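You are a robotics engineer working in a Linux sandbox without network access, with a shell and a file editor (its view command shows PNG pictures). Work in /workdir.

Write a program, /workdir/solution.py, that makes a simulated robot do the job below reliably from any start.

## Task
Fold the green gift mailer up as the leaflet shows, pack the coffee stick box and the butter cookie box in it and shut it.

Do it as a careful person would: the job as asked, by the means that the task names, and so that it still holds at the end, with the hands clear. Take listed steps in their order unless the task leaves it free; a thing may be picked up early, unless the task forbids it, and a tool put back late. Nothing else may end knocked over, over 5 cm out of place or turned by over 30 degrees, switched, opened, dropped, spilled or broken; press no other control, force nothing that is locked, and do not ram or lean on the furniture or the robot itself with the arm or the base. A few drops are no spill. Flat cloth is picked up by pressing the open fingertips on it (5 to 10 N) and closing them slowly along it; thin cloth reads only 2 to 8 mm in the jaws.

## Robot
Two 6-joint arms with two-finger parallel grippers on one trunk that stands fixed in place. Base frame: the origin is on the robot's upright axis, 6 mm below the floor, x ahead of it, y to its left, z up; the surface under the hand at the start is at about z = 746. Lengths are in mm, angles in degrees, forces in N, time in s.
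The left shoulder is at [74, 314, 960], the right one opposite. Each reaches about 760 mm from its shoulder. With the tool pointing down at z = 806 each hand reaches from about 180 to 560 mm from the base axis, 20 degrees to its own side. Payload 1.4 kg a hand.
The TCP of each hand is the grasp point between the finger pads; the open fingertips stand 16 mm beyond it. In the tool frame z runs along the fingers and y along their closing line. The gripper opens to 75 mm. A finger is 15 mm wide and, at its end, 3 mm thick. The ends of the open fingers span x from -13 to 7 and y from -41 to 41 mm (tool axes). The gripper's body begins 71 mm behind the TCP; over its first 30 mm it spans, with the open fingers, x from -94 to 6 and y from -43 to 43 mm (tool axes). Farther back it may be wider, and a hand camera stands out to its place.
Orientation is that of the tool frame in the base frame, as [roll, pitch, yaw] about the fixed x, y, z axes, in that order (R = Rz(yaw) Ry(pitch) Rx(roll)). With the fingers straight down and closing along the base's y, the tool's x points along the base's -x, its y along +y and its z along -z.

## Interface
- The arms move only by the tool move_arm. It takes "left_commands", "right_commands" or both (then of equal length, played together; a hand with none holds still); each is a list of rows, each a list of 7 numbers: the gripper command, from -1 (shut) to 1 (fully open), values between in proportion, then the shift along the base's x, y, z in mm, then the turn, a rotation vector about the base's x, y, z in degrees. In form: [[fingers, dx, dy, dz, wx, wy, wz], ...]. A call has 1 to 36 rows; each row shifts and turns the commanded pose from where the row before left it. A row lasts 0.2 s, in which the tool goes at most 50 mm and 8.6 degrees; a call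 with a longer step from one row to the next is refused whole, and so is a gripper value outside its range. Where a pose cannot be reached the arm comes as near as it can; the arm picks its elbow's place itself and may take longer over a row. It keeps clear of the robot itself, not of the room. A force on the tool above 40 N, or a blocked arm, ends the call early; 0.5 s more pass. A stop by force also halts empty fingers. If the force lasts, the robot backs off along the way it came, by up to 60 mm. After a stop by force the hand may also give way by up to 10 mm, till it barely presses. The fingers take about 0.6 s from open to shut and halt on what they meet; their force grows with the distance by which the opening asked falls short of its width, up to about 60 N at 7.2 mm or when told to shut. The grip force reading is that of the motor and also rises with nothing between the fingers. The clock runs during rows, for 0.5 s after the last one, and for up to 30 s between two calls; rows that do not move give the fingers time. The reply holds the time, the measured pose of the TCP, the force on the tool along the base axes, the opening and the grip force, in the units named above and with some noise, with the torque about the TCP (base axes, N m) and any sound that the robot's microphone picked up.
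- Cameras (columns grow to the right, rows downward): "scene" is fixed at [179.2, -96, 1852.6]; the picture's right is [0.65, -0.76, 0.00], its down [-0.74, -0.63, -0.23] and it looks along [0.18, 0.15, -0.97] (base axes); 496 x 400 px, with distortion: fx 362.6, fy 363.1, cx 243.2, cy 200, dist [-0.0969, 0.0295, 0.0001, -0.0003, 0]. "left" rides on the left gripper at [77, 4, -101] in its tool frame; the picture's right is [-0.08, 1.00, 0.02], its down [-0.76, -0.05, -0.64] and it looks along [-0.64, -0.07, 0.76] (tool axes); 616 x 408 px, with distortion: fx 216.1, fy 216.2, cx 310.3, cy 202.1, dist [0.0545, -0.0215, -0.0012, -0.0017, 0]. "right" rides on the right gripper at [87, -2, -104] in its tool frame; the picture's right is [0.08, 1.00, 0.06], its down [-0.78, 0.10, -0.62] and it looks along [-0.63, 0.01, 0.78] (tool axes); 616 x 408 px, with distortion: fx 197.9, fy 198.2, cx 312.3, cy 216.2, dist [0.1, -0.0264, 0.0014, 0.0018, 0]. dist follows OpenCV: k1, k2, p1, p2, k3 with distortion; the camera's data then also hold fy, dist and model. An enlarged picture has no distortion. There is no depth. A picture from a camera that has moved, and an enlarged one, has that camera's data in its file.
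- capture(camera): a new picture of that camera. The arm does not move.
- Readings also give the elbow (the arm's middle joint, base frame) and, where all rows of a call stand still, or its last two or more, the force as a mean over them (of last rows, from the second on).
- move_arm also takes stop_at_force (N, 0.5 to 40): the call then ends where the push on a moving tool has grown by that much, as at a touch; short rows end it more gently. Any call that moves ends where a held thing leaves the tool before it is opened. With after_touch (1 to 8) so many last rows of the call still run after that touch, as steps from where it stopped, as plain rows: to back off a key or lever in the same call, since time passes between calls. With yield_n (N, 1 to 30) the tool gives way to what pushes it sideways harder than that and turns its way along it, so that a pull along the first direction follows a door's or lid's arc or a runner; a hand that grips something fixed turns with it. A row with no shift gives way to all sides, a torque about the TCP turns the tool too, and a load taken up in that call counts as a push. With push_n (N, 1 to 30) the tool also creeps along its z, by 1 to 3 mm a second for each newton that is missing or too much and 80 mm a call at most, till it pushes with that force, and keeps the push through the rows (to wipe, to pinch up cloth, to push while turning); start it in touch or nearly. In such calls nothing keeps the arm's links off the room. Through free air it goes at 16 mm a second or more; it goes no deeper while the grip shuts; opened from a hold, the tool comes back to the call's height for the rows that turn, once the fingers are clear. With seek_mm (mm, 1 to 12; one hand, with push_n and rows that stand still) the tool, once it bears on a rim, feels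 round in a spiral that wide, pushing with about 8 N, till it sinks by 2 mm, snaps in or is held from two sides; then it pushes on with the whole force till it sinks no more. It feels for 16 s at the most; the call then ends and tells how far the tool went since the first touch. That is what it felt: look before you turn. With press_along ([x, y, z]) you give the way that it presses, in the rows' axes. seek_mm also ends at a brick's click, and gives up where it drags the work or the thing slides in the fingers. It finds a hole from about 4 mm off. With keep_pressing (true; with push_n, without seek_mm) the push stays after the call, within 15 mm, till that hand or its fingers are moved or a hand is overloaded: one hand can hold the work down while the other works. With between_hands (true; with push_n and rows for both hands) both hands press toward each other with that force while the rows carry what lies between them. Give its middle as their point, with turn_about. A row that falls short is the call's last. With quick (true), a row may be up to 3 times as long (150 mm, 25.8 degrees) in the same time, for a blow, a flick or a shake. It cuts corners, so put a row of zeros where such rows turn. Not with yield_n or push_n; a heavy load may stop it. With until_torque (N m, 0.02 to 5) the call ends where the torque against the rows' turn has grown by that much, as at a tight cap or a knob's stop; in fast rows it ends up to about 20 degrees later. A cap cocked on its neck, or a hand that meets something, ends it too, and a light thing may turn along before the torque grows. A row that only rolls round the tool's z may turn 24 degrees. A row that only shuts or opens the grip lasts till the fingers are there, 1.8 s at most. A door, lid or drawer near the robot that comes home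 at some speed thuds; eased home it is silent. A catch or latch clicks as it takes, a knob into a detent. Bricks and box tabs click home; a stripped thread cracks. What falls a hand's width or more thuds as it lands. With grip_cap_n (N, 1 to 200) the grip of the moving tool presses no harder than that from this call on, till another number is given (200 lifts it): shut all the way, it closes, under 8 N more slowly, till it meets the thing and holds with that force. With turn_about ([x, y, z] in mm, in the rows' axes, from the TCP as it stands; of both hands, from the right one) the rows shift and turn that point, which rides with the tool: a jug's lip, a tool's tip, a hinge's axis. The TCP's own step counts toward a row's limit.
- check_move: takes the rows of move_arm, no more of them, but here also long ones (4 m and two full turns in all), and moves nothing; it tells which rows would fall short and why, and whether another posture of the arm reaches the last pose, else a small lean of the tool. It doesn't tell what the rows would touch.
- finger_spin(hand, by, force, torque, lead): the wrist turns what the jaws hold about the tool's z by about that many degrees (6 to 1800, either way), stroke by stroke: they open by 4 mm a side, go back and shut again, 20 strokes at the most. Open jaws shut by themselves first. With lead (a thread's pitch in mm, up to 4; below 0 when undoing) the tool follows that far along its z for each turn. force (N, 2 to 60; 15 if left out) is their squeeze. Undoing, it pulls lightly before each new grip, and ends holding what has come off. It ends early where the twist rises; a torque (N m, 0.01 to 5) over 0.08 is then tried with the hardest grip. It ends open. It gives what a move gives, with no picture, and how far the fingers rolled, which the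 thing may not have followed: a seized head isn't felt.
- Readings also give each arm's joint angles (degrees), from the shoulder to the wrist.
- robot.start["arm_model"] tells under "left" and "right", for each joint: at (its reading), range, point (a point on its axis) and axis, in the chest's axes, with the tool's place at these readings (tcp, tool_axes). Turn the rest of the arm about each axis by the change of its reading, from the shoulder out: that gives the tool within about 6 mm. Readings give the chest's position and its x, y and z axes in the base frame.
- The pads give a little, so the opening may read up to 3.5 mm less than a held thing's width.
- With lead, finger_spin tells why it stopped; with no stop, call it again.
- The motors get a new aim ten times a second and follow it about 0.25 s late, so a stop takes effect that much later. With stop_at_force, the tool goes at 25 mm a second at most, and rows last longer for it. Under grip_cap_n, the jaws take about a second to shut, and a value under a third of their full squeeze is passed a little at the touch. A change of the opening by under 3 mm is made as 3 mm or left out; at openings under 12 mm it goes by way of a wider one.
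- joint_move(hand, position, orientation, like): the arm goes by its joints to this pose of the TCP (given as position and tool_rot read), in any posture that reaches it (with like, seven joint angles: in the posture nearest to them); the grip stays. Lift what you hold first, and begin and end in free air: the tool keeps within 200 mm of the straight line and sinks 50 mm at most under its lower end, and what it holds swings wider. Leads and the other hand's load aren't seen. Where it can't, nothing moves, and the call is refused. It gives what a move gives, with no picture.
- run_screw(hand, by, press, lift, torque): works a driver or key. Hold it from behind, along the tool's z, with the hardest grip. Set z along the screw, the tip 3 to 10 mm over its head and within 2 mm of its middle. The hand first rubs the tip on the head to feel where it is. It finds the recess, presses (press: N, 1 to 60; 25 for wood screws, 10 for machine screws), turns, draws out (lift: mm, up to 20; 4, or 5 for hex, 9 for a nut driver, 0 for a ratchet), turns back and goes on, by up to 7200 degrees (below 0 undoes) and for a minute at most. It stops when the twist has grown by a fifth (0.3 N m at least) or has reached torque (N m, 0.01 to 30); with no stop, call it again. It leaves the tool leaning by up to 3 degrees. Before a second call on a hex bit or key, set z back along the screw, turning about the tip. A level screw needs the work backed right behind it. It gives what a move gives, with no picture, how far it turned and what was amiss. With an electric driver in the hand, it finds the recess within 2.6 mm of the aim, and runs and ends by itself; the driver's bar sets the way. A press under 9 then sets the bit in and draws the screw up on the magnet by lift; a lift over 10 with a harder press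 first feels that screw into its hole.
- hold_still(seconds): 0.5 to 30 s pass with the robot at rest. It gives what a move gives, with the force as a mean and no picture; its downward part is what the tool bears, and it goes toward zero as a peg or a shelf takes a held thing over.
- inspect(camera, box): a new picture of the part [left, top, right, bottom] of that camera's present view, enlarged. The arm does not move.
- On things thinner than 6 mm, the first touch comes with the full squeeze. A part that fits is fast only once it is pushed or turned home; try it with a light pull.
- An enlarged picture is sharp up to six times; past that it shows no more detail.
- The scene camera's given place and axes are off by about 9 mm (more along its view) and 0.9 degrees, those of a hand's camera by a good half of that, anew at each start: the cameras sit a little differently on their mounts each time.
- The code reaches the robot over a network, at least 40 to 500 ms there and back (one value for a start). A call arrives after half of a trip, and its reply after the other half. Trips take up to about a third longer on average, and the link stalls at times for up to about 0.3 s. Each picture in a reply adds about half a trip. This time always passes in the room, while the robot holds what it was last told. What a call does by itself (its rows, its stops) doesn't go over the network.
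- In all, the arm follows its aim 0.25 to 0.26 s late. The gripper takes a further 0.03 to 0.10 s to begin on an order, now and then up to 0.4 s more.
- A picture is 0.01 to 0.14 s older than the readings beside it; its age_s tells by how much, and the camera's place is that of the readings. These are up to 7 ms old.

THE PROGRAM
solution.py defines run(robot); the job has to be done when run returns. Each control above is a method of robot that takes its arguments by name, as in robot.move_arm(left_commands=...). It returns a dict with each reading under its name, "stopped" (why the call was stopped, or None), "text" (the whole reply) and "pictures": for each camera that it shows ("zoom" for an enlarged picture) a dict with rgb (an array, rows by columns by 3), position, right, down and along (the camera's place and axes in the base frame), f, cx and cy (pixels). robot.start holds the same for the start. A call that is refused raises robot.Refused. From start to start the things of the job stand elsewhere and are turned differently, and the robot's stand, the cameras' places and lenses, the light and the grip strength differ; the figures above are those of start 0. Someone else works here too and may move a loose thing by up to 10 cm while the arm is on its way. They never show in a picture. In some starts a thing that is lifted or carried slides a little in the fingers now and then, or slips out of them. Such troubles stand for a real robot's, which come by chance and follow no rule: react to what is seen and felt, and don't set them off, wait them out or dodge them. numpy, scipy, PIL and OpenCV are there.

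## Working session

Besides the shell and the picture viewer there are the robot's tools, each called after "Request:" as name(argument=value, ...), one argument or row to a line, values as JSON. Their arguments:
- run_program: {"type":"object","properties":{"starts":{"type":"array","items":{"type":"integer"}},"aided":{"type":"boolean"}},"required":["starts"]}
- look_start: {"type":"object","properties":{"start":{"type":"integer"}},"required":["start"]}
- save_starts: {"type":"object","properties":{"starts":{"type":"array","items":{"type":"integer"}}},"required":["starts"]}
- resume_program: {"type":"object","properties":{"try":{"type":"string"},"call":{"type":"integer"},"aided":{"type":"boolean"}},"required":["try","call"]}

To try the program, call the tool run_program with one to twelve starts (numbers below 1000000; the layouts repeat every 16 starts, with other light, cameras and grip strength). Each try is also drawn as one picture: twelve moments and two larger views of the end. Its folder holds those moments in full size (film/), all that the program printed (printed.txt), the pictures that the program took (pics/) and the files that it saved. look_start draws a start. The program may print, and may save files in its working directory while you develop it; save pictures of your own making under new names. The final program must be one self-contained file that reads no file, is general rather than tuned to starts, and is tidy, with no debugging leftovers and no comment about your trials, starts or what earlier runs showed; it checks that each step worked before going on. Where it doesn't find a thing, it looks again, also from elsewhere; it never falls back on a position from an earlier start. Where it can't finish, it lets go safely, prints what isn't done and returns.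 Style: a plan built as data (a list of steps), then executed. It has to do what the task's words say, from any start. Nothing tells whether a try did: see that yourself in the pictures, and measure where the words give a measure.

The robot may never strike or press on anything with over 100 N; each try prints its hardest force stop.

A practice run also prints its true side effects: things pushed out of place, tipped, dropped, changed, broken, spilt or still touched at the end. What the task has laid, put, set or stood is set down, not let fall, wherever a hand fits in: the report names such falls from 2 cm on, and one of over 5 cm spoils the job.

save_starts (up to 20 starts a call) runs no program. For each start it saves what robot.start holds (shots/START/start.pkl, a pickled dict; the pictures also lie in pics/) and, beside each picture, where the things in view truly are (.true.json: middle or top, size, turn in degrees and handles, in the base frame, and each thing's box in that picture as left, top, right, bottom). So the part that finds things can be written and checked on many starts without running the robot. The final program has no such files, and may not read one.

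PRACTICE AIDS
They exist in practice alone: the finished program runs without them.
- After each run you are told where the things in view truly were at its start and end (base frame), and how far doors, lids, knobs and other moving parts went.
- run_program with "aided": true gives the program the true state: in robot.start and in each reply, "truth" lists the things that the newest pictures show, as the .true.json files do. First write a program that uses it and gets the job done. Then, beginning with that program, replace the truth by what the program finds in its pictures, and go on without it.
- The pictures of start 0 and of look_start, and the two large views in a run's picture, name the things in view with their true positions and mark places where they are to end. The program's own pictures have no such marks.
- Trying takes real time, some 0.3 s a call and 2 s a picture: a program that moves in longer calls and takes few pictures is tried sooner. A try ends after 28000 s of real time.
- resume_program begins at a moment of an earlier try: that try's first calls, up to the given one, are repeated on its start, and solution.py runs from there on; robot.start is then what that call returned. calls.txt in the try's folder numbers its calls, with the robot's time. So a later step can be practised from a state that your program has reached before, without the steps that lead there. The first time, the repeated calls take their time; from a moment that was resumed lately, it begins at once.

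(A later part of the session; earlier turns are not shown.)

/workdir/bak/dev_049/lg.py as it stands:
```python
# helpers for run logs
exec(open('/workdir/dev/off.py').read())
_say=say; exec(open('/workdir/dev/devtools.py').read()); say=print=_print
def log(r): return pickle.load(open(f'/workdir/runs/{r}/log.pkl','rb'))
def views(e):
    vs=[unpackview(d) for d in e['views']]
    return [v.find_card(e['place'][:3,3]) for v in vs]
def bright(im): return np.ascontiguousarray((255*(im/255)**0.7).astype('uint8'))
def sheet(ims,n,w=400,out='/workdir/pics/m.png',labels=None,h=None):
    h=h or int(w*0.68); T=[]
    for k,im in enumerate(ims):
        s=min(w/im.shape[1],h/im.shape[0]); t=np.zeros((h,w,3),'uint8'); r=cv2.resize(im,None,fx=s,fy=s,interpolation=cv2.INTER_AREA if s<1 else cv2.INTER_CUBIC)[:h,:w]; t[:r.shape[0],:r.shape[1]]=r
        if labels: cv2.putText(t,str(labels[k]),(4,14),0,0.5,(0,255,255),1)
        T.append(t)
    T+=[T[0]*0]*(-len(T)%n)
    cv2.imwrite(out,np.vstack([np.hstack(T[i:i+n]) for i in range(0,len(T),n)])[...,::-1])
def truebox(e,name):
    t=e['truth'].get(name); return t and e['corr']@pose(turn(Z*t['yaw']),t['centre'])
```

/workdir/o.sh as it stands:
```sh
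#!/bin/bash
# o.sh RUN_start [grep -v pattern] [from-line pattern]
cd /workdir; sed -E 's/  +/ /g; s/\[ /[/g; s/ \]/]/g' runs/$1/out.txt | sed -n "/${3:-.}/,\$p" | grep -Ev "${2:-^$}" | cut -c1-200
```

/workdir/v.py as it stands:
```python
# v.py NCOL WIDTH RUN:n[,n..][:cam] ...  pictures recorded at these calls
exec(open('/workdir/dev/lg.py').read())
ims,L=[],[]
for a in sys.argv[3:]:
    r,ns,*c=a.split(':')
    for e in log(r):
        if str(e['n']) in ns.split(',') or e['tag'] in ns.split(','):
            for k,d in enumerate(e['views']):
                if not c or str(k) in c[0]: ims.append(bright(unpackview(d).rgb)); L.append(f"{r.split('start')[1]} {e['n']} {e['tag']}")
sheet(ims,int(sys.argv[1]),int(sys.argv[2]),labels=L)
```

```bash
cd /workdir && cat dev/fold.py
```

```text
# ---------------------------------------------------------------- handling the mailer

CORNER = vec(6, 0, 16)
HOLD = 18.0
PRYING = ((10, 15, 9), (13, 17, 6), (10, 15, 6), (13, 17, 14))
UPRIGHT_LID = 240
DOUBLE_WALL = {"outer": 90.0, "top": 82.0, "inner": 98.0, "front ear": 90.0, "back ear": 90.0}


def attitude(camera, lean=0.0, toward=X, tilt=0.0):
    """Tool axes: fingers down, the hand's top leaning toward its camera and then tilted toward another side."""
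    return turn(cross(Z, toward) * tilt) @ turn(cross(Z, camera) * lean) @ axes(-Z, camera)


def finger(R, toward, gap):
    """The end of the finger that stands on the given side, in the tool frame."""
    return CORNER + np.sign(R[:, 1] @ toward) * (gap / 2 + 1.1) * Y


def springs_to(angle):
    """Where a crease comes to rest once it has been folded so far."""
    return 0.56 * (angle - 8)


class Hinge:
    """Polar places about a crease: `out` points along the panel at no angle, `up` the way that it folds."""

    def __init__(self, origin, out, up):
        self.origin, self.out, self.up = np.asarray(origin, float), out, up

    def along(self, angle):
        return cos(angle) * self.out + sin(angle) * self.up

    def ahead(self, angle):
        return self.along(angle + 90)

    def point(self, angle, radius, behind=HALF):
        return self.origin + radius * self.along(angle) - behind * self.ahead(angle)


class Hands:
    """What the hands can do with the mailer. Places and forces are given in the mailer's frame."""

    def __init__(self, robot):
        self.body, self.place = Body(robot), pose(p=BEFORE)
        self.angles, self.unsure = dict.fromkeys(CREASES, 0.0), {}
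        self.holding, self.pinched, self.pries = {}, {}, 0

    def at(self, point, R, gap=None, force=(0, 0, 0), tip=CORNER):
        T = self.place @ pose(R, np.asarray(point, float) - R @ tip)
        return Station(T, gap, self.place[:3, :3] @ np.asarray(force, float), tip)

    def tip(self, side, tip=CORNER):
        return apply(inv(self.place) @ self.body.arms[side].tool, tip)

    def hinge(self, name, x=0.0, y=0.0):
        """The crease of a panel as it now lies, at the place along it that the flat blank has at x or y."""
        panel = PANELS[name]
        T = frames(np.eye(4), self.angles)[panel.parent]
        return Hinge(apply(T, panel.pivot + (x, y, 0)), T[:3, :3] @ cross(Z, panel.axis), T[:3, 2])

    def move(self, side, stations, speed=20.0, **options):
        self.body.move(speed, **options, **{side: stations})

    def reach(self, side, station, height):
        """Takes a free hand over the given height to a station."""
        self.body.travel(self.place[2, 3] + height, **{side: station})
        self.body.settle(side)

    def aside(self, *sides, height=100, shift=(0, 0, 0)):
        """Takes hands to where they look at the mailer from its sides."""
        self.body.travel(self.place[2, 3] + height, **{
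            side: self.at((vec(-25, 215, 120) + shift) * (1, sign(side), 1), attitude(-X, 8, sign(side) * Y, 33), 0) for side in sides})

    def look(self, busy=None):
        """Measures where the mailer lies, and the creases that may have changed, with all cameras that are free."""
        free = [side for side in SIDES if side not in (busy, *self.holding, *self.pinched)]
        for shift in ((0, 0, 0), (-30, 50, 50), (20, 90, 20)):
            if free:
                self.aside(*free, shift=shift)
            outline = corners_of(frames(self.place, self.angles))
            views = [self.body.view(camera, None if any(shift) else outline).find_card(self.place[:3, 3])
                     for camera in ("scene", *free)]
            for far in (False, True):
                sighting = Sighting(views, self.place, self.angles)
                share = sighting.measure(self.unsure, far)
                judge(self, sighting, share)  # dev
                if share > 0.42:
                    self.place, self.angles, self.unsure = sighting.place, sighting.angles, {}
                    return True
        raise Trouble("the mailer cannot be made out")

    def hold(self, side, point, height, R=None):
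        """Presses the mailer onto the table, the hand tilted out of the other one's way."""
        point, R = vec(*point, HALF)[:3], attitude(-X, 0, sign(side) * Y, 36) if R is None else R
        self.reach(side, self.at(point + 7 * Z, R, 0, tip=TIP), height)
        self.holding[side] = self.at(point - 2 * Z, R, 0, -HOLD * Z, TIP)
        self.move(side, [self.at(point - 2 * Z, R, tip=TIP), self.holding[side]], 5)

    def push(self, side, station, speed):
        """Moves a hand that pushes on the mailer. If the other one holds it down, that one leans against the push."""
        held = self.holding.get(other(side))
        brace = {other(side): [Station(held.T, None, held.push[:3] - vec(0.6, 0.6, 0) * station.push[:3])]} if held else {}
        self.body.move(speed, **{side: [station]}, **brace)

    def let_go(self, *sides, gap=None, rise=30):
        """Ends the hands' push, opens them and draws them back along their fingers."""
        tools = {side: self.body.arms[side].tool for side in sides}
        for side in sides:
            self.holding.pop(side, None)
            self.pinched.pop(side, None)
        self.body.move(**{side: [Station(T)] for side, T in tools.items()})
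        self.body.move(12, **{side: [Station(T, gap), Station(T @ pose(p=-Z * rise))] for side, T in tools.items()})

    def follow(self, side, path, speed=9.0, more=0.5):
        """Pushes along a path of (point, axes, opening, tip, way, expected force), harder where the hand lags."""
        arm = self.body.arms[side]
        for point, R, gap, tip, way, force, *besides in path:
            for _ in range(3):
                self.push(side, self.at(point, R, gap, max(force + more, 0) * way + sum(besides), tip), speed)
                push = self.place[:3, :3] @ way
                lag = (point - self.tip(side, tip)) @ way
                say('  fol', point, self.tip(side, tip) - point, force + more, arm.opening)
                more = float(np.clip(more + 0.7 * lag / (push @ arm.compliance() @ push), -3, 4))
                if lag < 6 or more == 4:
                    break
        return more

    def pinch(self, side, panel, grip, height, approach=45, thickness=2 * HALF):
        """Takes a panel by its faces. `grip` is the tool's pose on the flat blank."""
        T = frames(self.place, self.angles)[panel] @ grip
        self.reach(side, Station(T @ pose(p=-approach * Z), 30), height)
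        self.move(side, [Station(T, 30)], 15)
        self.body.settle(side)
        self.move(side, [Station(T, 0)] * 3, squeeze=60)
        self.body.wait(0.5)
        self.pinched[side] = (panel, grip)
        say('   pinched', self.body.arms[side].opening)
        if not 0.27 * thickness < self.body.arms[side].opening < thickness + 3:
            raise Trouble(f"the {side} hand missed the {panel}")

    def pinching(self, side, angles, press=0.0, on=(0, 0)):
        """The station of a pinching hand for these angles, as it presses a point of the floor onto the table."""
        panel, grip = self.pinched[side]
        T = frames(self.place, angles)[panel] @ grip
        return Station(T, 0, -press * Z, apply(inv(T) @ self.place, (*on, 0)))

    def bend(self, side, goals, press, on):
        """Takes the pinched panel along as creases turn to their goals."""
        count = max(math.ceil(sum(abs(goal - self.angles[name]) for name, goal in goals.items()) / 6), 1)
        path = [self.pinching(side, {n: a + (goals.get(n, a) - a) * k / count for n, a in self.angles.items()}, press, on)
                for k in range(count + 1)]
        self.move(side, path[:1])
        self.body.play({side: path[1:]}, 36)
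        self.angles.update(goals)

    def drag(self, press, **ways):
        """Presses fingertips on a thing and takes it along, as each hand named follows its points in the base frame."""
        def station(side, k, rise, force=(0, 0, 0)):
            inward = self.body.arms[side].inward(ways[side][k])
            R = attitude(sign(side) * Y, 5, unit(inward), np.interp(np.linalg.norm(inward), (380, 600, 690), (0, 38, 58)))
            return Station(pose(R, ways[side][k] + rise * Z - R @ CORNER), 0, force, CORNER)

        def lag(side, k):
            return (ways[side][k] - apply(self.body.arms[side].tool, CORNER)) * (1, 1, 0)

        self.body.travel(self.place[2, 3] + 85, **{side: station(side, 0, 10) for side in ways})
        self.body.settle(*ways, within=2)
        self.holding = {side: station(side, 0, -2, -press * Z) for side in ways}
        self.body.move(5, **{side: [station(side, 0, -2), self.holding[side]] for side in ways})
        more = {side: np.zeros(3) for side in ways}
        for k in [*range(1, min(map(len, ways.values())) - 1), *[-1] * 5]:
            pulls = {side: more[side] + 0.4 * press * lag(side, k) / max(np.linalg.norm(lag(side, k)), 10) for side in ways}
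            self.body.move(16, **{side: [station(side, k, -2, pulls[side] - press * Z)] for side in ways})
            more = {side: np.clip(more[side] + 0.07 * lag(side, k), -3, 3) for side in ways}
            if k == -1 and max(np.linalg.norm(lag(side, k)) for side in ways) < 4:
                break
        self.let_go(*ways)

    def pry(self, side, hinge, length, rest, camera, lean, tilt, height):
        """Lifts a panel with one hand: one finger presses beside the crease, the other takes the cut edge along."""
        span = length * cos(rest) + HALF * sin(rest)
        gap = min(WIDE, span + 20)
        heel = hinge.origin + (span + 3.4 - gap) * hinge.out + HALF * Z
        self.pries = np.random.default_rng().integers(100)  # dev
        squeeze, press, rows = PRYING[self.pries % len(PRYING)]
        self.pries += 1

        def station(angle, rise, force=0.0, share=0.0, asked=gap, width=gap):
            R = attitude(camera, lean, -hinge.out, angle)
            tip = finger(R, -hinge.out, width)
            return Station(self.at(heel + rise * Z, R, tip=tip).T, asked, -force * Z, tip * vec(1, 1 - 2 * share, 1))

        self.reach(side, station(-4.5, 8), height)
        self.move(side, [station(-4.5, 0), station(-3.5, -1, press, 0.25)], 4)
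        self.move(side, [station(-3.5, -1, press, 0.15, span - 6, gap - 5)] * 2, squeeze=squeeze)
        self.body.wait(0.5)
        caught = self.body.arms[side].opening - span  # dev
        self.body.play({side: [station(a, -1, press, -0.1, span - 6, gap - 5 - a / 10) for a in np.linspace(1, tilt, rows)]}, 36)
        say('  PRY', length, round(rest), (squeeze, press, rows), caught, self.body.arms[side].opening - span)
        self.move(side, [station(tilt, -1, 5), station(tilt, 0), station(tilt - 10, 15)])

    def fold_over(self, side, hinge, length, rest, camera, lean, tilt, most, wait, height):
        """Gets the shut fingers behind a raised edge and folds its panel nearly flat, so that it springs back upright."""
        R = attitude(camera, lean, hinge.out, tilt)
        tip = finger(R, -hinge.out, 2.2)

        def place(angle, back=0.0):
            point = hinge.point(angle, length) + back * hinge.out - 15 * hinge.along(max(angle, 79.5 - tilt))
            return vec(*point[:2], max(point[2], 2))

        self.reach(side, self.at(place(rest, 9 + 15 * sin(10 + tilt)), R, 0, tip=tip), height)
        self.follow(side, [(place(a), R, 0, tip, hinge.ahead(a), most * (a - rest) / (165 - rest))
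                           for a in np.linspace(rest, 165, 11)])
        self.push(side, self.at(place(170), R, force=-(most + 2) * Z, tip=tip), 9)
        self.body.wait(wait)
        peek(self, 'over', side)  # dev
        self.move(side, [self.at(place(165), R, tip=tip)])
        self.move(side, [self.at(place(a), R, tip=tip) for a in (145, 125, 105, 85, 70)], 12)
        self.let_go(side, rise=45)
        self.aside(side)
        self.let_go(other(side), rise=45)

    def roll_front_ear(self, side):
        """Rolls the hand with a pinched front ear, so far that the ear springs back to a right angle."""
        s, ear = sign(side), f"{side} front ear"
        wall, arm, on = self.angles["front"], self.body.arms[side], (-50, s * 55)

        def possible(grip, angle):
            return arm.reaches(frames(self.place, {"front": 84, ear: angle})[ear] @ grip)

        grips = [tip_at((-54 - 28, s * (85 + 38), 0), X, way * Y) for way in (-s, s)]
        grip = grips[0] if possible(grips[0], self.angles[ear]) else grips[1]
        most = max(angle for angle in range(42, 163, 4) if possible(grip, angle))
        self.pinch(side, ear, grip, 80)
        self.bend(side, {"front": 80}, 8, on)
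        self.bend(side, {ear: most}, 8, on)
        self.body.wait(3)
        self.bend(side, {ear: 0.58 * most}, 8, on)
        self.bend(side, {"front": min(wall, 88)}, 4, on)
        self.let_go(side, gap=30, rise=55)

    def raise_back(self, last):
        """Raises the back wall hand over hand by its standing ears. The hand `last` is left holding it."""
        for side, lean, goal in ((last, 24, 27), (other(last), 19, 60), (last, 20, 87)):
            s, ear, lean = sign(side), f"{side} back ear", lean - self.angles["back"]
            if self.angles["back"] < goal - 5:
                self.pinch(side, ear, tip_at((54 + 28, s * (85 + 30), 0), vec(sin(lean), -s * cos(lean), 0), -X, (-3, 0, 5)), 90)
                self.bend(side, {ear: 70}, 6, (45, s * 70))
                if other(side) in self.pinched:
                    self.let_go(other(side), gap=30, rise=60)
                self.bend(side, {"back": goal}, 8, (45, s * 70))
                self.unsure = {"back": (goal - 15, goal + 8), "lid": (-3, 9)}
                self.look()
                self.pinched[side] = (ear, inv(frames(self.place, self.angles)[ear]) @ self.body.arms[side].aim)

    def curl(self, side):
        """Curls a side flap up and over the ears with one finger. The other hand rocks the mailer to let it in."""
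        s = sign(side)
        outer = Hinge((-15, s * 88, 0), s * Y, Z)

        def step(wall, curl, tilt, gap, overlap=17):
            whole = wall + curl
            crease = outer.point(wall, 63.2, 0) + 6.9 * outer.along(wall + curl / 2)
            point = crease + 60 * outer.along(whole) - 2.5 * outer.ahead(whole) - overlap * outer.along(max(whole, 79.5 - tilt))
            R = attitude(-X, 24, s * Y, tilt)
            return vec(*point[:2], max(point[2], 2)), R, gap, finger(R, -s * Y, gap), outer.ahead(min(whole, 180)), whole / 80

        holder, on = other(side), (20, -s * 50)
        level = self.pinching(holder, self.angles)
        rest = vec(self.angles[f"{side} outer"], self.angles[f"{side} top"] + self.angles[f"{side} inner"])
        if 2 * rest[0] + rest[1] < 22:
            rocked = about(apply(self.place, (0, -s * 89.5, -HALF)), self.place[:3, 0], s * 6.5) @ level.T
            self.move(holder, [level, Station(rocked)], 10)
            rest = vec(7, 8)
        path = [step(wall, curl, 40, np.interp(wall + curl, (57, 99), (0, 74)), np.interp(wall + curl, (15, 62), (17, 22)))
                for wall, curl in (rest + ((80, 75) - rest) * k for k in (0, *np.linspace(0.1, 1, 8)))]
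        path += [step(*row) for row in ((85, 80, 40, 66, 21), (90, 80, 35, 51, 20), (90, 92, 25, 50, 19), (90, 105, 15, 49, 18),
                                        (90, 120, 5, 46, 17), (90, 135, 0, 40, 16), (90, 150, 0, 32, 15))]
        point, R, gap, tip = path[0][:4]
        self.reach(side, self.at(point + 25 * outer.along(max(rest.sum() - 90, 0)), R, gap, tip=tip), 90)
        more = self.follow(side, path[:1])
        peek(self, 'rocked', side)  # dev
        self.move(holder, [level, self.pinching(holder, self.angles, 10, on)], 10)
        self.body.clicks = 0
        self.follow(side, path[1:], 12, more)
        peek(self, 'curled', side)  # dev

    def seat(self, side):
        """Squeezes the double wall, and lets the fingers slide down it till both its tabs have clicked into their slots."""
        s, arm = sign(side), self.body.arms[side]

        def pinch(width, tilt, squeeze, press):
            R = attitude(-X, 21, s * Y, tilt)
            self.move(side, [self.at((-10, s * 90.6, 18), R, 0, -press * Z, finger(R, s * Y, width))] * 2, 6, squeeze=squeeze)
            say('  seat', width, tilt, squeeze, press, arm.opening, self.tip(side))

        for tilt in (4, 8, 10):
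            pinch(20, tilt, 60, 2)
            if arm.opening < 13:
                break
        for tilt in (0, 0, -2, 2):
            for squeeze, press in ((60, 2), (15, 8), (15, 16), (11, 18)):
                if self.body.clicks < 2:
                    pinch(10, tilt, squeeze, press)
                    if not 6 < arm.opening < 13:
                        raise Trouble(f"the {side} side wall did not roll over")
        if self.body.clicks < 2:
            raise Trouble(f"the tabs of the {side} side wall did not click")
        pinch(10, 0, 60, 4)
        self.pinched[side] = ("floor", inv(self.place) @ arm.aim)

    def hold_wall(self, side):
        """Holds a locked side wall, and the tray by it, right where it stands."""
        R = attitude(-X, 21)
        grip = pose(R, vec(-10, sign(side) * 84.6, 24) - R @ CORNER)
        if side not in self.pinched:
            self.pinch(side, "floor", grip, 100, 55, 10)
        self.pinched[side] = ("floor", pose(p=(self.tip(side) - apply(grip, CORNER)) * (1, 0, 1)) @ grip)
        self.move(side, [self.pinching(side, self.angles)])

    def hold_tuck(self, side):
        s = sign(side)
        self.pinch(side, "tuck", tip_at((248, s * 25, 0), (-cos(40), -s * sin(40), 0), s * Y), UPRIGHT_LID, 55)
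        self.bend(side, {}, 6, (50, s * 10))

    def swing_wing(self, side, most):
        """Swings a wing of the upright lid round with one finger, pinches it toward the lid and lets it spring back."""
        s, wing = sign(side), self.hinge(f"{side} wing", x=170)
        R, rest = attitude(-s * Y, -45), self.angles[f"{side} wing"]

        def step(angle):
            gap = float(np.interp(angle, (120, 145), (50, 31)))
            return wing.point(angle, 37, 2.5), R, gap, finger(R, -X, gap), wing.ahead(angle), min((angle - rest) / 12, 2.6)

        point, _, gap, tip = step(rest - 22)[:4]
        self.reach(side, self.at((point[0], s * 155, point[2]), R, gap, tip=tip), 110)
        self.move(side, [self.at(point, R, tip=tip)])
        self.follow(side, [step(angle) for angle in spaced(rest, 145, 20)], 12)
        gap = 3 + 37 * sin(most)
        self.move(side, [self.at(wing.point(180, 37 * -cos(most), -2.6), R, gap, tip=finger(R, X, gap))] * 3, 8, squeeze=60)
        self.body.wait(1)
        self.move(side, [self.at(step(angle)[0], R, 50, tip=tip) for angle in (120, 90, 60)]
                  + [self.at((25, s * 155, point[2]), R, tip=tip)], 15)

    def roll_tuck(self, side):
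        """Rolls the hand with the pinched tuck flap as far as the wrist goes."""
        arm = self.body.arms[side]
        most = max(a for a in range(50, 100, 2) if arm.reaches(self.pinching(side, {**self.angles, "tuck": a}).T))
        self.bend(side, {"tuck": most}, 0, (54, 0))
        self.body.wait(3)
        self.bend(side, {"tuck": springs_to(most)}, 0, (54, 0))
        self.let_go(side, gap=30, rise=55)

    def draw_lid(self, side):
        """One finger draws the lid down by its tuck flap and steers that in, while the other comes to press the lid home."""
        s, rest = sign(side), vec(self.angles["lid"], self.angles["tuck"])

        def spot(panel, x, lid, tuck):
            return apply(frames(np.eye(4), {**self.angles, "lid": lid, "tuck": tuck})[panel], (x, s * 15, -2.5))

        def draw(lid, tuck):
            R, point = attitude(s * Y, 40), spot("tuck", 256, lid, tuck)
            ways = np.degrees([spot("tuck", 256, lid + 1, tuck) - point, spot("tuck", 256, lid, tuck + 1) - point])
            moments = (260, 190) * np.clip(((lid, tuck) - rest) / 35, 0, 1)
            return point, R, 50, np.linalg.pinv(ways) @ moments, finger(R, -X, 50)

        def press(lid, tilt, gap, tucking):
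            R = attitude(s * Y, 40, -X, tilt)
            return spot("lid", 172, lid, 0), R, gap, finger(R, X, gap), vec(-cos(lid), 0, -sin(lid)), 4, tucking * X

        self.reach(side, self.at(*draw(rest[0], rest[1] - 15)), UPRIGHT_LID - 15)
        more = np.zeros(3)
        for row in (rest, rest + (11, 4), rest + (22, 8), (33, rest[1] + 15), (37, 68), (40, 82), (43, 96), (47, 108), (51, 115)):
            point, R, gap, force, tip = draw(*row)
            for _ in range(3):
                self.push(side, self.at(point, R, gap, force + more, tip), 12)
                lag = (point - self.tip(side, tip)) * (1, 0, 1)
                say('  draw', vec(*row), -lag, force, more)
                more = np.clip(more + lag * (0.1, 0, 0.2), -3, 3)
                if np.linalg.norm(lag) < 5:
                    break
        more = self.follow(side, [press(lid, lid - 50, 50, 5.5) for lid in (54, 58, 62, 66)], 12)
        peek(self, 'tucked', side)  # dev
        self.follow(side, [press(*row) for row in ((70, 12, 56, 2), (75, 2, 62, 0), (81, -6, 68, 0), (87, -10, 72, 0),
                                                   (92, -10, 72, 0))], 12, more)
        self.let_go(side, rise=40)
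```

```bash
cd /workdir && python3 v.py 3 520 050_start53:801,807,818,829,834 && sed -n 800,835p runs/050_start53/calls.txt | cut -c1-150
```

```text
800 1182.7 s inspect
801 1183.1 s inspect
802 1184.8 s hold_still
803 1188.1 s move_arm
804 1189.1 s move_arm
805 1190.1 s move_arm
806 1191.1 s move_arm
807 1191.5 s capture
808 1193.5 s move_arm
809 1194.5 s move_arm
810 1195.5 s move_arm
811 1196.5 s move_arm
812 1200.5 s move_arm
813 1201.8 s hold_still
814 1203.1 s move_arm
815 1208.6 s move_arm
816 1209.7 s move_arm
817 1210.0 s inspect
818 1210.5 s inspect
819 1213.8 s move_arm
820 1215.5 s move_arm
821 1216.6 s move_arm
822 1217.5 s move_arm
823 1218.6 s move_arm
824 1219.9 s move_arm
825 1221.1 s move_arm
826 1222.4 s move_arm
827 1223.6 s move_arm
828 1224.9 s move_arm
829 1225.2 s capture
830 1228.2 s move_arm
831 1232.5 s move_arm
832 1232.8 s inspect
833 1233.3 s inspect
834 1233.7 s inspect
835 1235.6 s hold_still
```

View /workdir/pics/m.png

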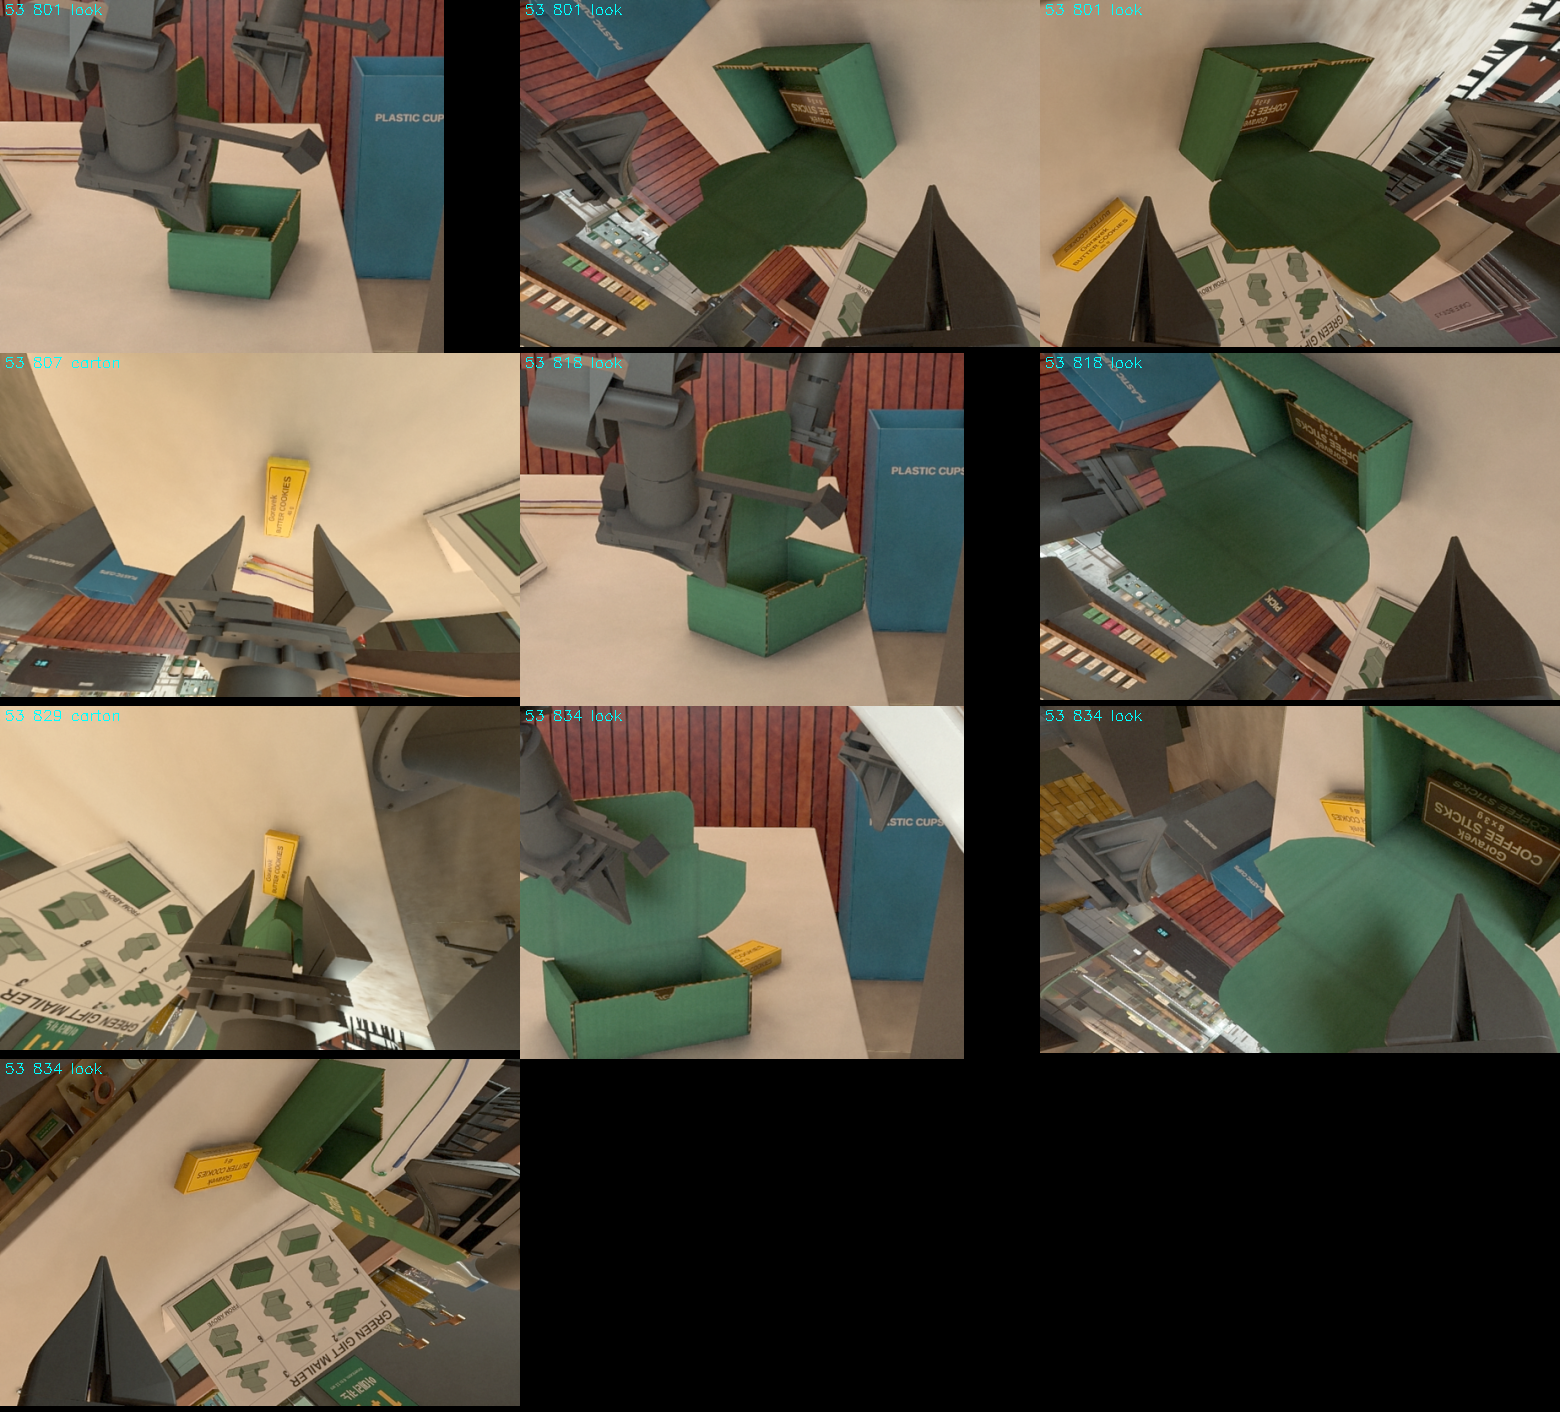

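```bash
cd /workdir && cat dev/arms.py
```

```text
# ---------------------------------------------------------------- the arms

TIP = vec(0, 0, 16)
WIDE = 75.0
EASY = vec(0, 30, 100, 45, 90, 0)
CAMERA_PIECES = [block((-15, 85), (-7, 7), (-126, -110)), block((66, 104), (-17, 17), (-124, -86))]
SHOULDER_BEAM = block((-50, 160), (-400, 400), (780, 850))


class Trouble(Exception):
    """A step did not work."""


def carried(R, offset):
    """Turns a twist in the axes R, about a point `offset` short of the tool, into the tool's own twist."""
    A = np.zeros((6, 6))
    A[:3, :3] = A[3:, 3:] = R
    A[:3, 3:] = np.radians(np.cross(R.T, offset)).T
    return A


def between(a, b, share):
    """The pose part way from a to b, with the fingertips on a straight line."""
    R = turn(turn_of(b[:3, :3] @ a[:3, :3].T) * share) @ a[:3, :3]
    return pose(R, (1 - share) * apply(a, TIP) + share * apply(b, TIP) - R @ TIP)


def rows_needed(a, b, speed, spin=7.0):
    far = max(np.linalg.norm(b[:3, 3] - a[:3, 3]), np.linalg.norm(apply(b, TIP) - apply(a, TIP)))
    return max(1, math.ceil(far / speed - 1e-6), math.ceil(np.linalg.norm(twist_between(a, b)[3:]) / spin - 1e-6))


class Station:
    """Where a hand is to be: its pose, its opening (None keeps it) and the force with which a point of it pushes."""

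    def __init__(self, T, gap=None, force=(0, 0, 0), point=TIP):
        self.T, self.gap = T, gap
        self.push = np.r_[force, cross(T[:3, :3] @ np.asarray(point, float), force)]

    def toward(self, goal, share):
        gap = self.gap if goal.gap is None else self.gap + (goal.gap - self.gap) * share
        station = Station(between(self.T, goal.T, share), gap)
        station.push = self.push + (goal.push - self.push) * share
        return station

    def path_to(self, goal, count):
        return [self.toward(goal, k / count) for k in range(1, count + 1)]

    def raised(self, level):
        return Station(pose(p=Z * max(0, level - apply(self.T, TIP)[2])) @ self.T, self.gap)

    def rows_to(self, goal, speed):
        """The rows that it takes to the goal. The soft joints need some 6 mm of command for each newton."""
        return max(rows_needed(self.T, goal.T, speed), math.ceil(abs(self.toward(goal, 1).gap - self.gap) / 25),
                   math.ceil(np.linalg.norm((goal.push - self.push)[:3] * vec(6, 6, 2.5)) / max(speed, 16) - 1e-6))


class Arm:
    """One arm. Its readings are corrected by a linear model of its errors, which is learnt from pictures."""
    SPREAD = np.r_[[2.0] * 6, [1.5] * 3, [0.7] * 3, [18.0] * 3, [1.5] * 3, 0.15, 0.15, 0.6, 1.2, [0.8] * 6]
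    STIFFNESS = vec(80, 80, 80, 10, 10, 10) * 1000

    def __init__(self, start, side):
        self.side, self.chain = side, Chain(start, side)
        self.errors, self.sights = np.zeros(len(self.SPREAD)), []
        self.update(start)
        self.eye = inv(self.reading) @ View(start["pictures"][side]).place
        self.sent, self.station, self.trim = self.reading, Station(self.reading, WIDE), np.zeros(6)

    @property
    def aim(self):
        return self.station.T

    def update(self, reply):
        def get(name):
            return reply[f"{self.side}_{name}"]

        self.reading = pose(Rot.from_euler("xyz", get("tool_rot"), degrees=True).as_matrix(), get("position"))
        self.q = np.array(get("joint angles"))[Chain.USED]
        self.opening, self.force = get("opening"), np.array(get("contact_force"))

    def terms(self, q):
        """How the tool's pose changes with each error: joint zeros, hand, mount, sag and joint scales."""
        T, J = self.chain.jacobian(q)
        _, points, directions = self.chain.forward(q)
        weights = [((points[1] + points[2]) / 2, 12, 1), ((points[2] + points[3]) / 2, 9, 2), (points[3], 4, 2),
                   (apply(T, (-44, 0, -170)), 7, 4), (apply(T, (-40, 0, -90)), 7, 5)]
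        load = [sum(directions[j] @ cross(p - points[j], -Z) * w for p, w, last in weights if last >= j) / 1000
                for j in range(6)]
        return np.hstack([J, carried(T[:3, :3], np.zeros(3)), carried(np.eye(3), T[:3, 3] - vec(400, 0, 750)),
                          (J * load)[:, 1:5], J * (q - EASY) / 100])

    def learn(self):
        """Works the errors out from the sights: where the camera was, how surely, and what the arm read. Gives their misfits."""
        equations = []
        for seen, certainty, q, reading in self.sights:
            tool = seen @ inv(self.eye)
            A = carried(np.eye(3), tool[:3, 3] - seen[:3, 3])
            doubt = 0.15 * A @ np.linalg.inv(certainty + 1e-4 * np.eye(6)) @ A.T + np.diag([0.16] * 3 + [0.01] * 3)
            equations.append((self.terms(q), np.linalg.inv(doubt), twist_between(reading, tool)))
        self.errors = np.linalg.solve(np.diag(self.SPREAD ** -2) + sum(A.T @ W @ A for A, W, _ in equations),
                                      sum(A.T @ W @ off for A, W, off in equations))
        return [math.sqrt((off - A @ self.errors) @ W @ (off - A @ self.errors)) for A, W, off in equations]

    @property
    def tool(self):
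        return nudged(self.reading, self.terms(self.q) @ self.errors)

    def order_for(self, station, q):
        """The pose to command so that the tool stands and pushes as the station says, and its joint angles."""
        q, _ = self.chain.solve(station.T, q)
        q, miss = self.chain.solve(nudged(station.T, -self.terms(q) @ self.errors), q)
        if miss > 50:
            raise Trouble(f"the {self.side} hand cannot follow its way")
        _, J = self.chain.jacobian(q)
        torque = np.degrees(J[:3]).T @ station.push[:3] + J[3:].T @ station.push[3:]
        bent = q + self.trim + np.degrees(torque / self.STIFFNESS)
        return self.chain.forward(np.clip(bent, self.chain.low, self.chain.high))[0], q

    def rows(self, path):
        """The rows of a call that goes through these stations, and the pose last commanded by them."""
        rows, sent, q = [], self.sent, self.q
        for station in path:
            order, q = self.order_for(station, q)
            step = twist_between(sent, order)
            step /= max(1, np.linalg.norm(step[:3]) / 49, np.linalg.norm(step[3:]) / 8.4)
            sent = nudged(sent, step)
            rows.append([float(np.clip(2 * station.gap / WIDE - 1, -1, 1)), *step.tolist()])
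        return rows, sent

    def compliance(self):
        """How far the fingertips give way, in mm for each newton."""
        T, points, directions = self.chain.forward(self.q)
        J = np.cross(directions, apply(T, TIP) - points).T
        return (J / self.STIFFNESS) @ J.T

    def reaches(self, T, margin=3):
        q, _ = self.chain.solve(T, EASY)
        q, miss = self.chain.solve(nudged(T, -self.terms(q) @ self.errors), q)
        return miss < 0.5 and (q > self.chain.low + margin).all() and (q < self.chain.high - margin).all()

    def inward(self, point):
        """The level way from a point to the shoulder."""
        return (apply(self.chain.chest, self.chain.point[0]) - point) * (1, 1, 0)

    def above(self, station, level, q):
        """A station raised to a level, and drawn toward the shoulder as far as the reach demands; and its joint angles."""
        for back in range(0, 151, 15):
            raised = Station(pose(p=back * unit(self.inward(station.T[:3, 3]))) @ station.T, station.gap).raised(level)
            angles, miss = self.chain.solve(raised.T, q)
            if miss < 3 and angles[2] > 35:
                return raised, angles
        raised = station.raised(level)
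        return raised, self.chain.solve(raised.T, q)[0]

    def route(self, goal, level):
        """Stations that go up to a level, swing over by turning the joints evenly, and go down to the goal."""
        goal = self.station.toward(goal, 1)
        if rows_needed(self.aim, goal.T, 25) == 1:
            return self.station.path_to(goal, self.station.rows_to(goal, 25))
        (up, first), (over, last) = self.above(self.station, level, self.q), self.above(goal, level, EASY)
        count = up.rows_to(over, 45)
        while True:
            swing = [Station(self.chain.forward(first + (last - first) * k / count)[0], goal.gap).raised(level)
                     for k in range(1, count)] + [over]
            if count > 90 or all(rows_needed(a.T, b.T, 46, 7.8) == 1 for a, b in zip([up] + swing, swing)):
                break
            count += 1 + count // 8
        return self.station.path_to(up, self.station.rows_to(up, 30)) + swing + over.path_to(goal, over.rows_to(goal, 25))

    def pieces(self, tool):
        """The arm and hand as convex pieces in the base frame, with the tool at this pose."""
        _, points, directions = self.chain.forward(self.chain.solve(tool, self.q)[0])
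        out = sign(self.side) * directions[4]
        wrist = points[4] - out * ((points[4] - points[3]) @ out)
        ball = np.array([unit((x, y, z)) for x in (-1, 0, 1) for y in (-1, 0, 1) for z in (-1, 0, 1) if x or y or z])
        bend = points[2] + 60 * unit(cross(points[3] - points[2], cross(Z, points[3] - points[0])))
        links = [(points[0] - 70 * Z, points[1], 55), (points[1], points[2], 48), (points[2], bend, 48), (bend, points[3], 45),
                 (points[3], points[4], 42), (wrist, wrist + 65 * out, 38)]
        return ([np.vstack([a + r * ball, b + r * ball]) for a, b, r in links]
                + [apply(tool, piece) for piece in hand_pieces(self.opening) + CAMERA_PIECES])


class Body:
    """Both arms and the cameras."""

    def __init__(self, robot):
        self.robot = robot
        self.arms = {side: Arm(robot.start, side) for side in SIDES}
        self.cameras = {name: View(robot.start["pictures"][name]) for name in (*SIDES, "scene")}
        self.clicks = 0

    def play(self, paths, most=None, **options):
        """Plays, for each hand named, a list of stations, one for each row.

        A hand that pushes gets nowhere, so its rows go in calls too short to count as blocked."""
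        count = max(len(path) for path in paths.values())
        paths = {side: path + path[-1:] * (count - len(path)) for side, path in paths.items()}
        most = most or (2 if any(station.push.any() for path in paths.values() for station in path) else 36)
        first = 0
        while first < count:
            call, sent = {}, {}
            for side, path in paths.items():
                call[f"{side}_commands"], sent[side] = self.arms[side].rows(path[first:first + most])
            reply = self.robot.move_arm(**call, **options)
            self.take(reply)
            for side, path in paths.items():
                self.arms[side].sent, self.arms[side].station = sent[side], path[first:first + most][-1]
            why = reply["stopped"] or next((key for key in reply if "out of reach" in key), None)
            if not why:
                first += most
                continue
            for side in paths:
                arm = self.arms[side]
                arm.sent, arm.station, arm.trim = arm.reading, Station(arm.tool, arm.station.gap), np.zeros(6)
            emptied = re.search(r"row (\d+).*held thing left", why)
            if not emptied:
                raise Trouble(f"a move ended early: {why}")
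            first += max(int(emptied[1]) - 1, 0)

    def wait(self, seconds):
        self.take(self.robot.hold_still(seconds=seconds))

    def take(self, reply):
        self.reply = reply
        self.clicks += reply.get("heard", "").count("click")
        for arm in self.arms.values():
            arm.update(reply)

    def move(self, speed=20.0, squeeze=None, **ways):
        """Takes the hands named through their stations together, at up to `speed` mm a row."""
        paths = {side: [self.arms[side].station] for side in ways}
        for k in range(max(len(way) for way in ways.values())):
            goals = {side: way[min(k, len(way) - 1)] for side, way in ways.items()}
            count = max(paths[side][-1].rows_to(goal, speed) for side, goal in goals.items())
            for side, goal in goals.items():
                paths[side] += paths[side][-1].path_to(goal, count)
        self.play({side: path[1:] for side, path in paths.items()}, **({"grip_cap_n": squeeze} if squeeze else {}))

    def travel(self, level, **goals):
        """Takes free hands up till their fingertips are at a level, over to their stations and down."""
        paths = {side: self.arms[side].route(goal, level) for side, goal in goals.items()}
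        for side in goals:
            self.arms[side].trim = np.zeros(6)
        self.play(paths)

    def settle(self, *sides, within=0.8, tries=3):
        """Trims the commands of hands in free air till they stand where they are aimed."""
        for _ in range(tries):
            sides = [side for side in sides
                     if np.abs(apply(self.arms[side].tool, TIP) - apply(self.arms[side].aim, TIP)).max() > within]
            if not sides:
                return
            for side in sides:
                arm = self.arms[side]
                J = arm.chain.jacobian(arm.q)[1] * vec(1, 1, 1, 0.7, 0.7, 0.7)[:, None]
                off = twist_between(arm.tool, arm.aim) * vec(1, 1, 1, 0.7, 0.7, 0.7)
                step = np.linalg.solve(J.T @ J + 0.1 * np.eye(6), J.T @ off)
                arm.trim = np.clip(arm.trim + 0.85 * step, -2.5, 2.5)
            self.move(**{side: [self.arms[side].station] for side in sides})

    def view(self, camera, points=None):
        """A new picture, enlarged to show just these points if any are given."""
        whole, own = self.cameras[camera], self.arms.get(camera)
        if own:
            whole.place = own.tool @ own.eye
        if points is None:
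            view = View(self.robot.capture(camera=camera)["pictures"][camera])
        else:
            pixels = whole.project(points)
            low = np.clip(pixels.min(0) - 28, 0, whole.size - 56)
            box = [*low.tolist(), *np.clip(pixels.max(0) + 28, low + 56, whole.size).tolist()]
            view = View(self.robot.inspect(camera=camera, box=[round(v) for v in box])["pictures"]["zoom"])
        view.place = whole.place
        view.block([apply(own.tool, piece) for piece in hand_pieces(own.opening)] if own else [SHOULDER_BEAM], 5)
        for arm in self.arms.values():
            if arm is not own:
                view.block(arm.pieces(arm.tool), 5)
        return view


def clears_robot(T):
    """Whether the camera keeps off the robot's front with the tool at this pose."""
    return apply(T, CAMERA_PIECES[1])[:, 0].min() > 185


def other(side):
    return SIDES[side == "left"]


def sign(side):
    return 1 if side == "left" else -1


def tip_at(point, z=-Z, x=-X, tip=TIP):
    """The tool's pose with its fingers along z, its camera toward x and the given point of the hand at `point`."""
    R = axes(z, x)
    return pose(R, np.asarray(point, float) - R @ np.asarray(tip, float))
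```

```bash
cd /workdir && for s in 52 62; do echo "=== $s"; ./o.sh 050_start$s 'cal |^$' 'straighten the blank' | cut -c1-170 | head -75; done
```

```text
=== 52
[501] STEP 19 straighten the blank try 1 time 622.2 real 645
[505] LOOK 0.91 moved [-0.1 0.1 -0.] err [0.1 -0.2 0. 0.1]
[505] off [25.2 9.4 -2.3]
[524] LOOK 0.9 moved [-8.3 -2.7 0.9] err [-0. 0.2 0. 0.1]
[524] off [8.3 2.7 -0.9]
[525] STEP 19 straighten the blank try 2 time 647.1 real 673
[529] LOOK 0.9 moved [0.4 -0.3 -0.] err [0.3 -0. 0. 0.1]
[529] off [7.9 3. -0.9]
[542] LOOK 0.91 moved [-4.7 -1.8 0.1] err [-0. -0.2 0. 0.1]
[542] off [4.7 1.8 -0.1]
[543] STEP 20 raise and lock the left side wall try 1 time 666.8 real 693
[553] pinched 2.1
[560] LOOK 0.91 moved [-0.7 -0.5 0.2] err [-0.6 -0.2 0. 0.1] back 26/26 lid 1/0
[569] pinched 2.1
[578] LOOK 0.79 moved [0.4 -0.7 1.5] err [0.7 -1.5 0. 0.1] back 59/60 lid 2/0
[586] pinched 2.1
[595] LOOK 0.75 moved [-0.3 2.6 -0.1] err [0.4 1.3 -1. -0.] back 86/87 lid 2/0
[603] fol [-15. 203. 11.3] [1.6 3.5 2.5] 0.69 0.0
[605] PEEK rocked moved [5.5 -2.7 11. -0.4] tilt 6 Router=6
[608] fol [-15. 195.1 33.3] [1.3 4.6 0.8] 0.51 0.0
[610] fol [-15. 180.3 56.6] [1.5 3.9 2.8] 1.03 0.0
[611] fol [-15. 163.8 73.1] [0.2 1.1 3.4] 1.4 13.9
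[612] fol [-15. 144.9 86.2] [-0.8 0.1 3.8] 1.55 45.6
[613] fol [-15. 123.9 94.2] [-2.1 -0.5 3.7] 1.7 73.9
[614] fol [-15. 102.2 96.7] [-2.8 -0.9 1.7] 1.99 73.9
[615] fol [-15. 81.2 94.1] [-4.2 0.7 0.5] 2.25 73.9
[616] fol [-15. 62.4 86.7] [-5.1 7.6 -5.7] 2.96 73.7
[617] fol [-15. 52.5 81.1] [-6.6 13.5 -10.1] 2.2 65.3
[618] fol [-15. 44.6 77.9] [-6.2 12.8 -8.7] 0.05 50.6
[619] fol [-15. 42. 69.1] [-5.7 12.9 -0.5] -0.73 50.6
[620] fol [-15. 41.3 58.9] [-5.6 13.4 9.5] -0.56 50.6
[621] fol [-15. 41.3 58.9] [-5.5 13.7 9.3] 2.27 50.6
[622] fol [-15. 41.3 58.9] [-5.7 13.9 9.1] 5.04 50.6
[623] fol [-15. 43.5 47.3] [5.4 8.6 19.5] 6.62 47.0
[624] fol [-15. 48.7 36.5] [12.6 3.1 27.] 6.81 39.1
[625] NOTE stopped in row 1 (left hand): the force on the tool passed its limit at 63 N (the readings are from after the stop); the commanded pose is now the measured one
[625] TROUBLE a move ended early: stopped in row 1 (left hand): the force on the tool passed its limit at 63 N (the readings are from after the stop); the commanded pose 
[628] PEEK trouble moved [15.5 -35. 2. 5.7] tilt 1 Lbe=100 Louter=90 Ltop=18 Rfe=108 Rbe=82
[629] NOTE None {'stops so far': '1, the hardest at 63 N'}
[630] NOTE None {'stops so far': '1, the hardest at 63 N'}
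[631] NOTE None {'stops so far': '1, the hardest at 63 N'}
[632] NOTE None {'stops so far': '1, the hardest at 63 N'}
[633] NOTE None {'stops so far': '1, the hardest at 63 N'}
[634] NOTE None {'stops so far': '1, the hardest at 63 N'}
[637] LOOK 0.02 moved [3.1 58.6 -29.9] err [-74.3 108.6 -36. -61.1] tilt 41 back 33/nan Lbe 70/100! Louter 97/51 Ltop 36/17 Linner 5/1 Rbe 70/97!
[637] LOOK 0.03 moved [84.5 24.3 15.5] err [7.1 74.3 -36. -15.7] tilt 41 back 34/nan Lbe 70/100! Louter 53/51 Ltop 51/17 Linner -3/1 Rbe 70/97!
[638] NOTE None {'stops so far': '1, the hardest at 63 N'}
[641] LOOK 0.08 moved [90.6 21.3 -46.] err [13.2 71.2 -36. -77.2] tilt 41 back 31/nan Lbe 70/100! Louter 97/51 Ltop 60/17 Linner 102/1 Rbe 70/97!
[641] LOOK 0.12 moved [111. 21.8 -52.] err [33.6 71.8 -36. -83.3] tilt 41 back 30/nan Lbe 70/100! Louter 11/51 Ltop 84/17 Linner 89/1 Rbe 70/97!
[642] NOTE None {'stops so far': '1, the hardest at 63 N'}
[645] LOOK 0.06 moved [39.2 5. -4.9] err [-38.2 54.9 -36. -36.1] tilt 41 back 37/nan Louter 99/51 Ltop 24/17 Linner -0/1 Rbe 70/97!
[645] LOOK 0.12 moved [114.7 27. -53.7] err [37.3 76.9 -36. -84.9] tilt 41 back 40/nan Louter 12/51 Ltop 10/17 Linner 112/1 Rbe 70/97!
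[645] TROUBLE the mailer cannot be made out
[648] PEEK trouble moved [77.4 -49.9 36. 31.2] tilt 41 Louter=51 Ltop=17 Rbe=97
[649] NOTE None {'stops so far': '1, the hardest at 63 N'}
[649] STEP 20 raise and lock the left side wall try 2 time 778.4 real 893
[649] Traceback (most recent call last):
 File "solution.py", line 2063, in run
 patch(job); execute(job,PLAN[k:])
 ~~~~~~~^^^^^^^^^^^^^^
 File "solution.py", line 1936, in execute
 done = attempt(job, step.action, *step.arguments)
 File "solution.py", line 1925, in attempt
 return action(job, *arguments)
 File "solution.py", line 1786, in fold_side
 self.curl(side)
 ~~~~~~~~~^^^^^^
 File "solution.py", line 1412, in curl
 level = self.pinching(holder, self.angles)
 File "solution.py", line 1286, in pinching
 panel, grip = self.pinched[side]
 ~~~~~~~~~~~~^^^^^^
KeyError: 'right'
[649] END real 893
=== 62
[519] STEP 19 straighten the blank try 1 time 912.7 real 914
[523] LOOK 0.86 moved [0. -0. -0.] err [-0.2 -0.4 0. -0.1]
[523] off [10.1 -6.1 -5.8]
[541] LOOK 0.85 moved [0.2 3.6 1.5] err [-0.7 0.1 0. -0.1]
[541] off [-0.2 -3.6 -1.5]
[542] STEP 20 raise and lock the left side wall try 1 time 947.6 real 951
[551] pinched 2.0
[558] LOOK 0.86 moved [0.1 1.1 0.2] err [-0.1 0.4 0. -0.1] back 25/26 lid 2/0
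[566] pinched 2.0
[575] LOOK 0.76 moved [1.3 -2.1 0.6] err [-0.2 -1.5 0. -0.2] back 59/60 lid 2/0
[585] pinched 2.2
[594] LOOK 0.67 moved [0.1 1.4 -0.1] err [-0.3 -0.2 -1. -0.1] tilt 1 back 86/87 lid 1/-0
[601] fol [-15. 203. 11.3] [-0.5 0.9 -1.1] 0.69 0.0
[603] PEEK rocked moved [2.9 -2.7 10. 0.2] tilt 6 Router=6
[606] fol [-15. 195.1 33.3] [-1.3 -0. -1.5] 1.1 0.0
[608] fol [-15. 180.3 56.6] [-2.5 -2. -0.] 1.54 0.0
[609] fol [-15. 163.8 73.1] [-2.3 -4.1 0.3] 1.55 13.9
[610] fol [-15. 144.9 86.2] [-2.6 -2.5 -1.4] 1.16 46.1
[611] fol [-15. 123.9 94.2] [-3.5 -1.6 -1.4] 0.92 74.0
[612] fol [-15. 102.2 96.7] [-3.1 -0.5 -1.1] 0.62 74.0
[613] fol [-15. 81.2 94.1] [-3.6 0.1 -1.9] 0.43 74.0
[614] fol [-15. 62.4 86.7] [-1.9 4.2 -3.8] 0.06 73.8
[615] fol [-15. 52.5 81.1] [-1.4 6.9 -3.6] -0.29 65.9
[616] fol [-15. 44.6 77.9] [-0.1 8.3 -4.6] -0.58 50.4
[617] fol [-15. 42. 69.1] [2.1 4.5 1.9] -0.73 50.4
[618] fol [-15. 41.3 58.9] [16.3 12. 7.6] -0.28 50.0
[619] fol [-15. 41.3 58.9] [16.4 12.2 7.8] 1.03 50.0
[620] fol [-15. 41.3 58.9] [16.2 12.6 7.4] 2.36 50.2
[621] fol [-15. 43.5 47.3] [26.7 14.5 14.5] 3.82 45.2
[622] fol [-15. 43.5 47.3] [26.4 14.4 14.] 6.57 45.2
[623] fol [-15. 48.7 36.5] [30.7 11. 24.] 6.81 39.4
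[624] fol [-15. 56.7 27.3] [31.3 4.6 32.3] 7.0 31.7
[626] PEEK curled moved [11.4 -18.9 0. -0.7] tilt 0 Lbe=102 Louter=71 Ltop=96 Linner=8 Rfe=95 Rbe=74
[628] seat 20 4 60 2 0.0 [18.3 66.3 59.6]
[629] seat 10 0 60 2 0.0 [17.9 65.8 60.1]
[629] TROUBLE the left side wall did not roll over
[632] PEEK trouble moved [11.6 -18.9 0. -0.7] tilt 0 Lbe=102 Louter=69 Ltop=99 Linner=5 Rfe=95 Rbe=74
[642] LOOK 0.69 moved [7.7 -20.1 -2.3] err [-0.1 -0.4 0. -0.3] back 43/nan Lbe 70/102! Louter 51/50 Ltop 58/58 Linner 0/2 Rbe 70/82!
[643] STEP 20 raise and lock the left side wall try 2 time 1101.6 real 1208
[653] pinched 0.0
[653] TROUBLE the left hand missed the left back ear
[656] PEEK trouble moved [24.4 -16.4 0. -2.8] tilt 0 Lfe=84 Lbe=102 Louter=43 Ltop=112 Linner=4 Rfe=92
[660] STEP 20 raise and lock the left side wall try 3 time 1128.4 real 1239
[668] pinched 0.0
[668] TROUBLE the left hand missed the left back ear
[671] PEEK trouble moved [28.3 -62. 38. -3.3] tilt 44 Lfe=84 Lbe=102 Louter=44 Ltop=66 Rfe=92 Rbe=82
[675] STEP 20 raise and lock the left side wall try 4 time 1155.1 real 1262
[685] pinched 0.0
[685] TROUBLE the left hand missed the left back ear
[688] PEEK trouble moved [28.2 -62.9 38. -3.1] tilt 44 Lfe=84 Lbe=102 Louter=44 Ltop=66 Rfe=92 Rbe=82
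[688] STOPPED
[688] END real 1277
```

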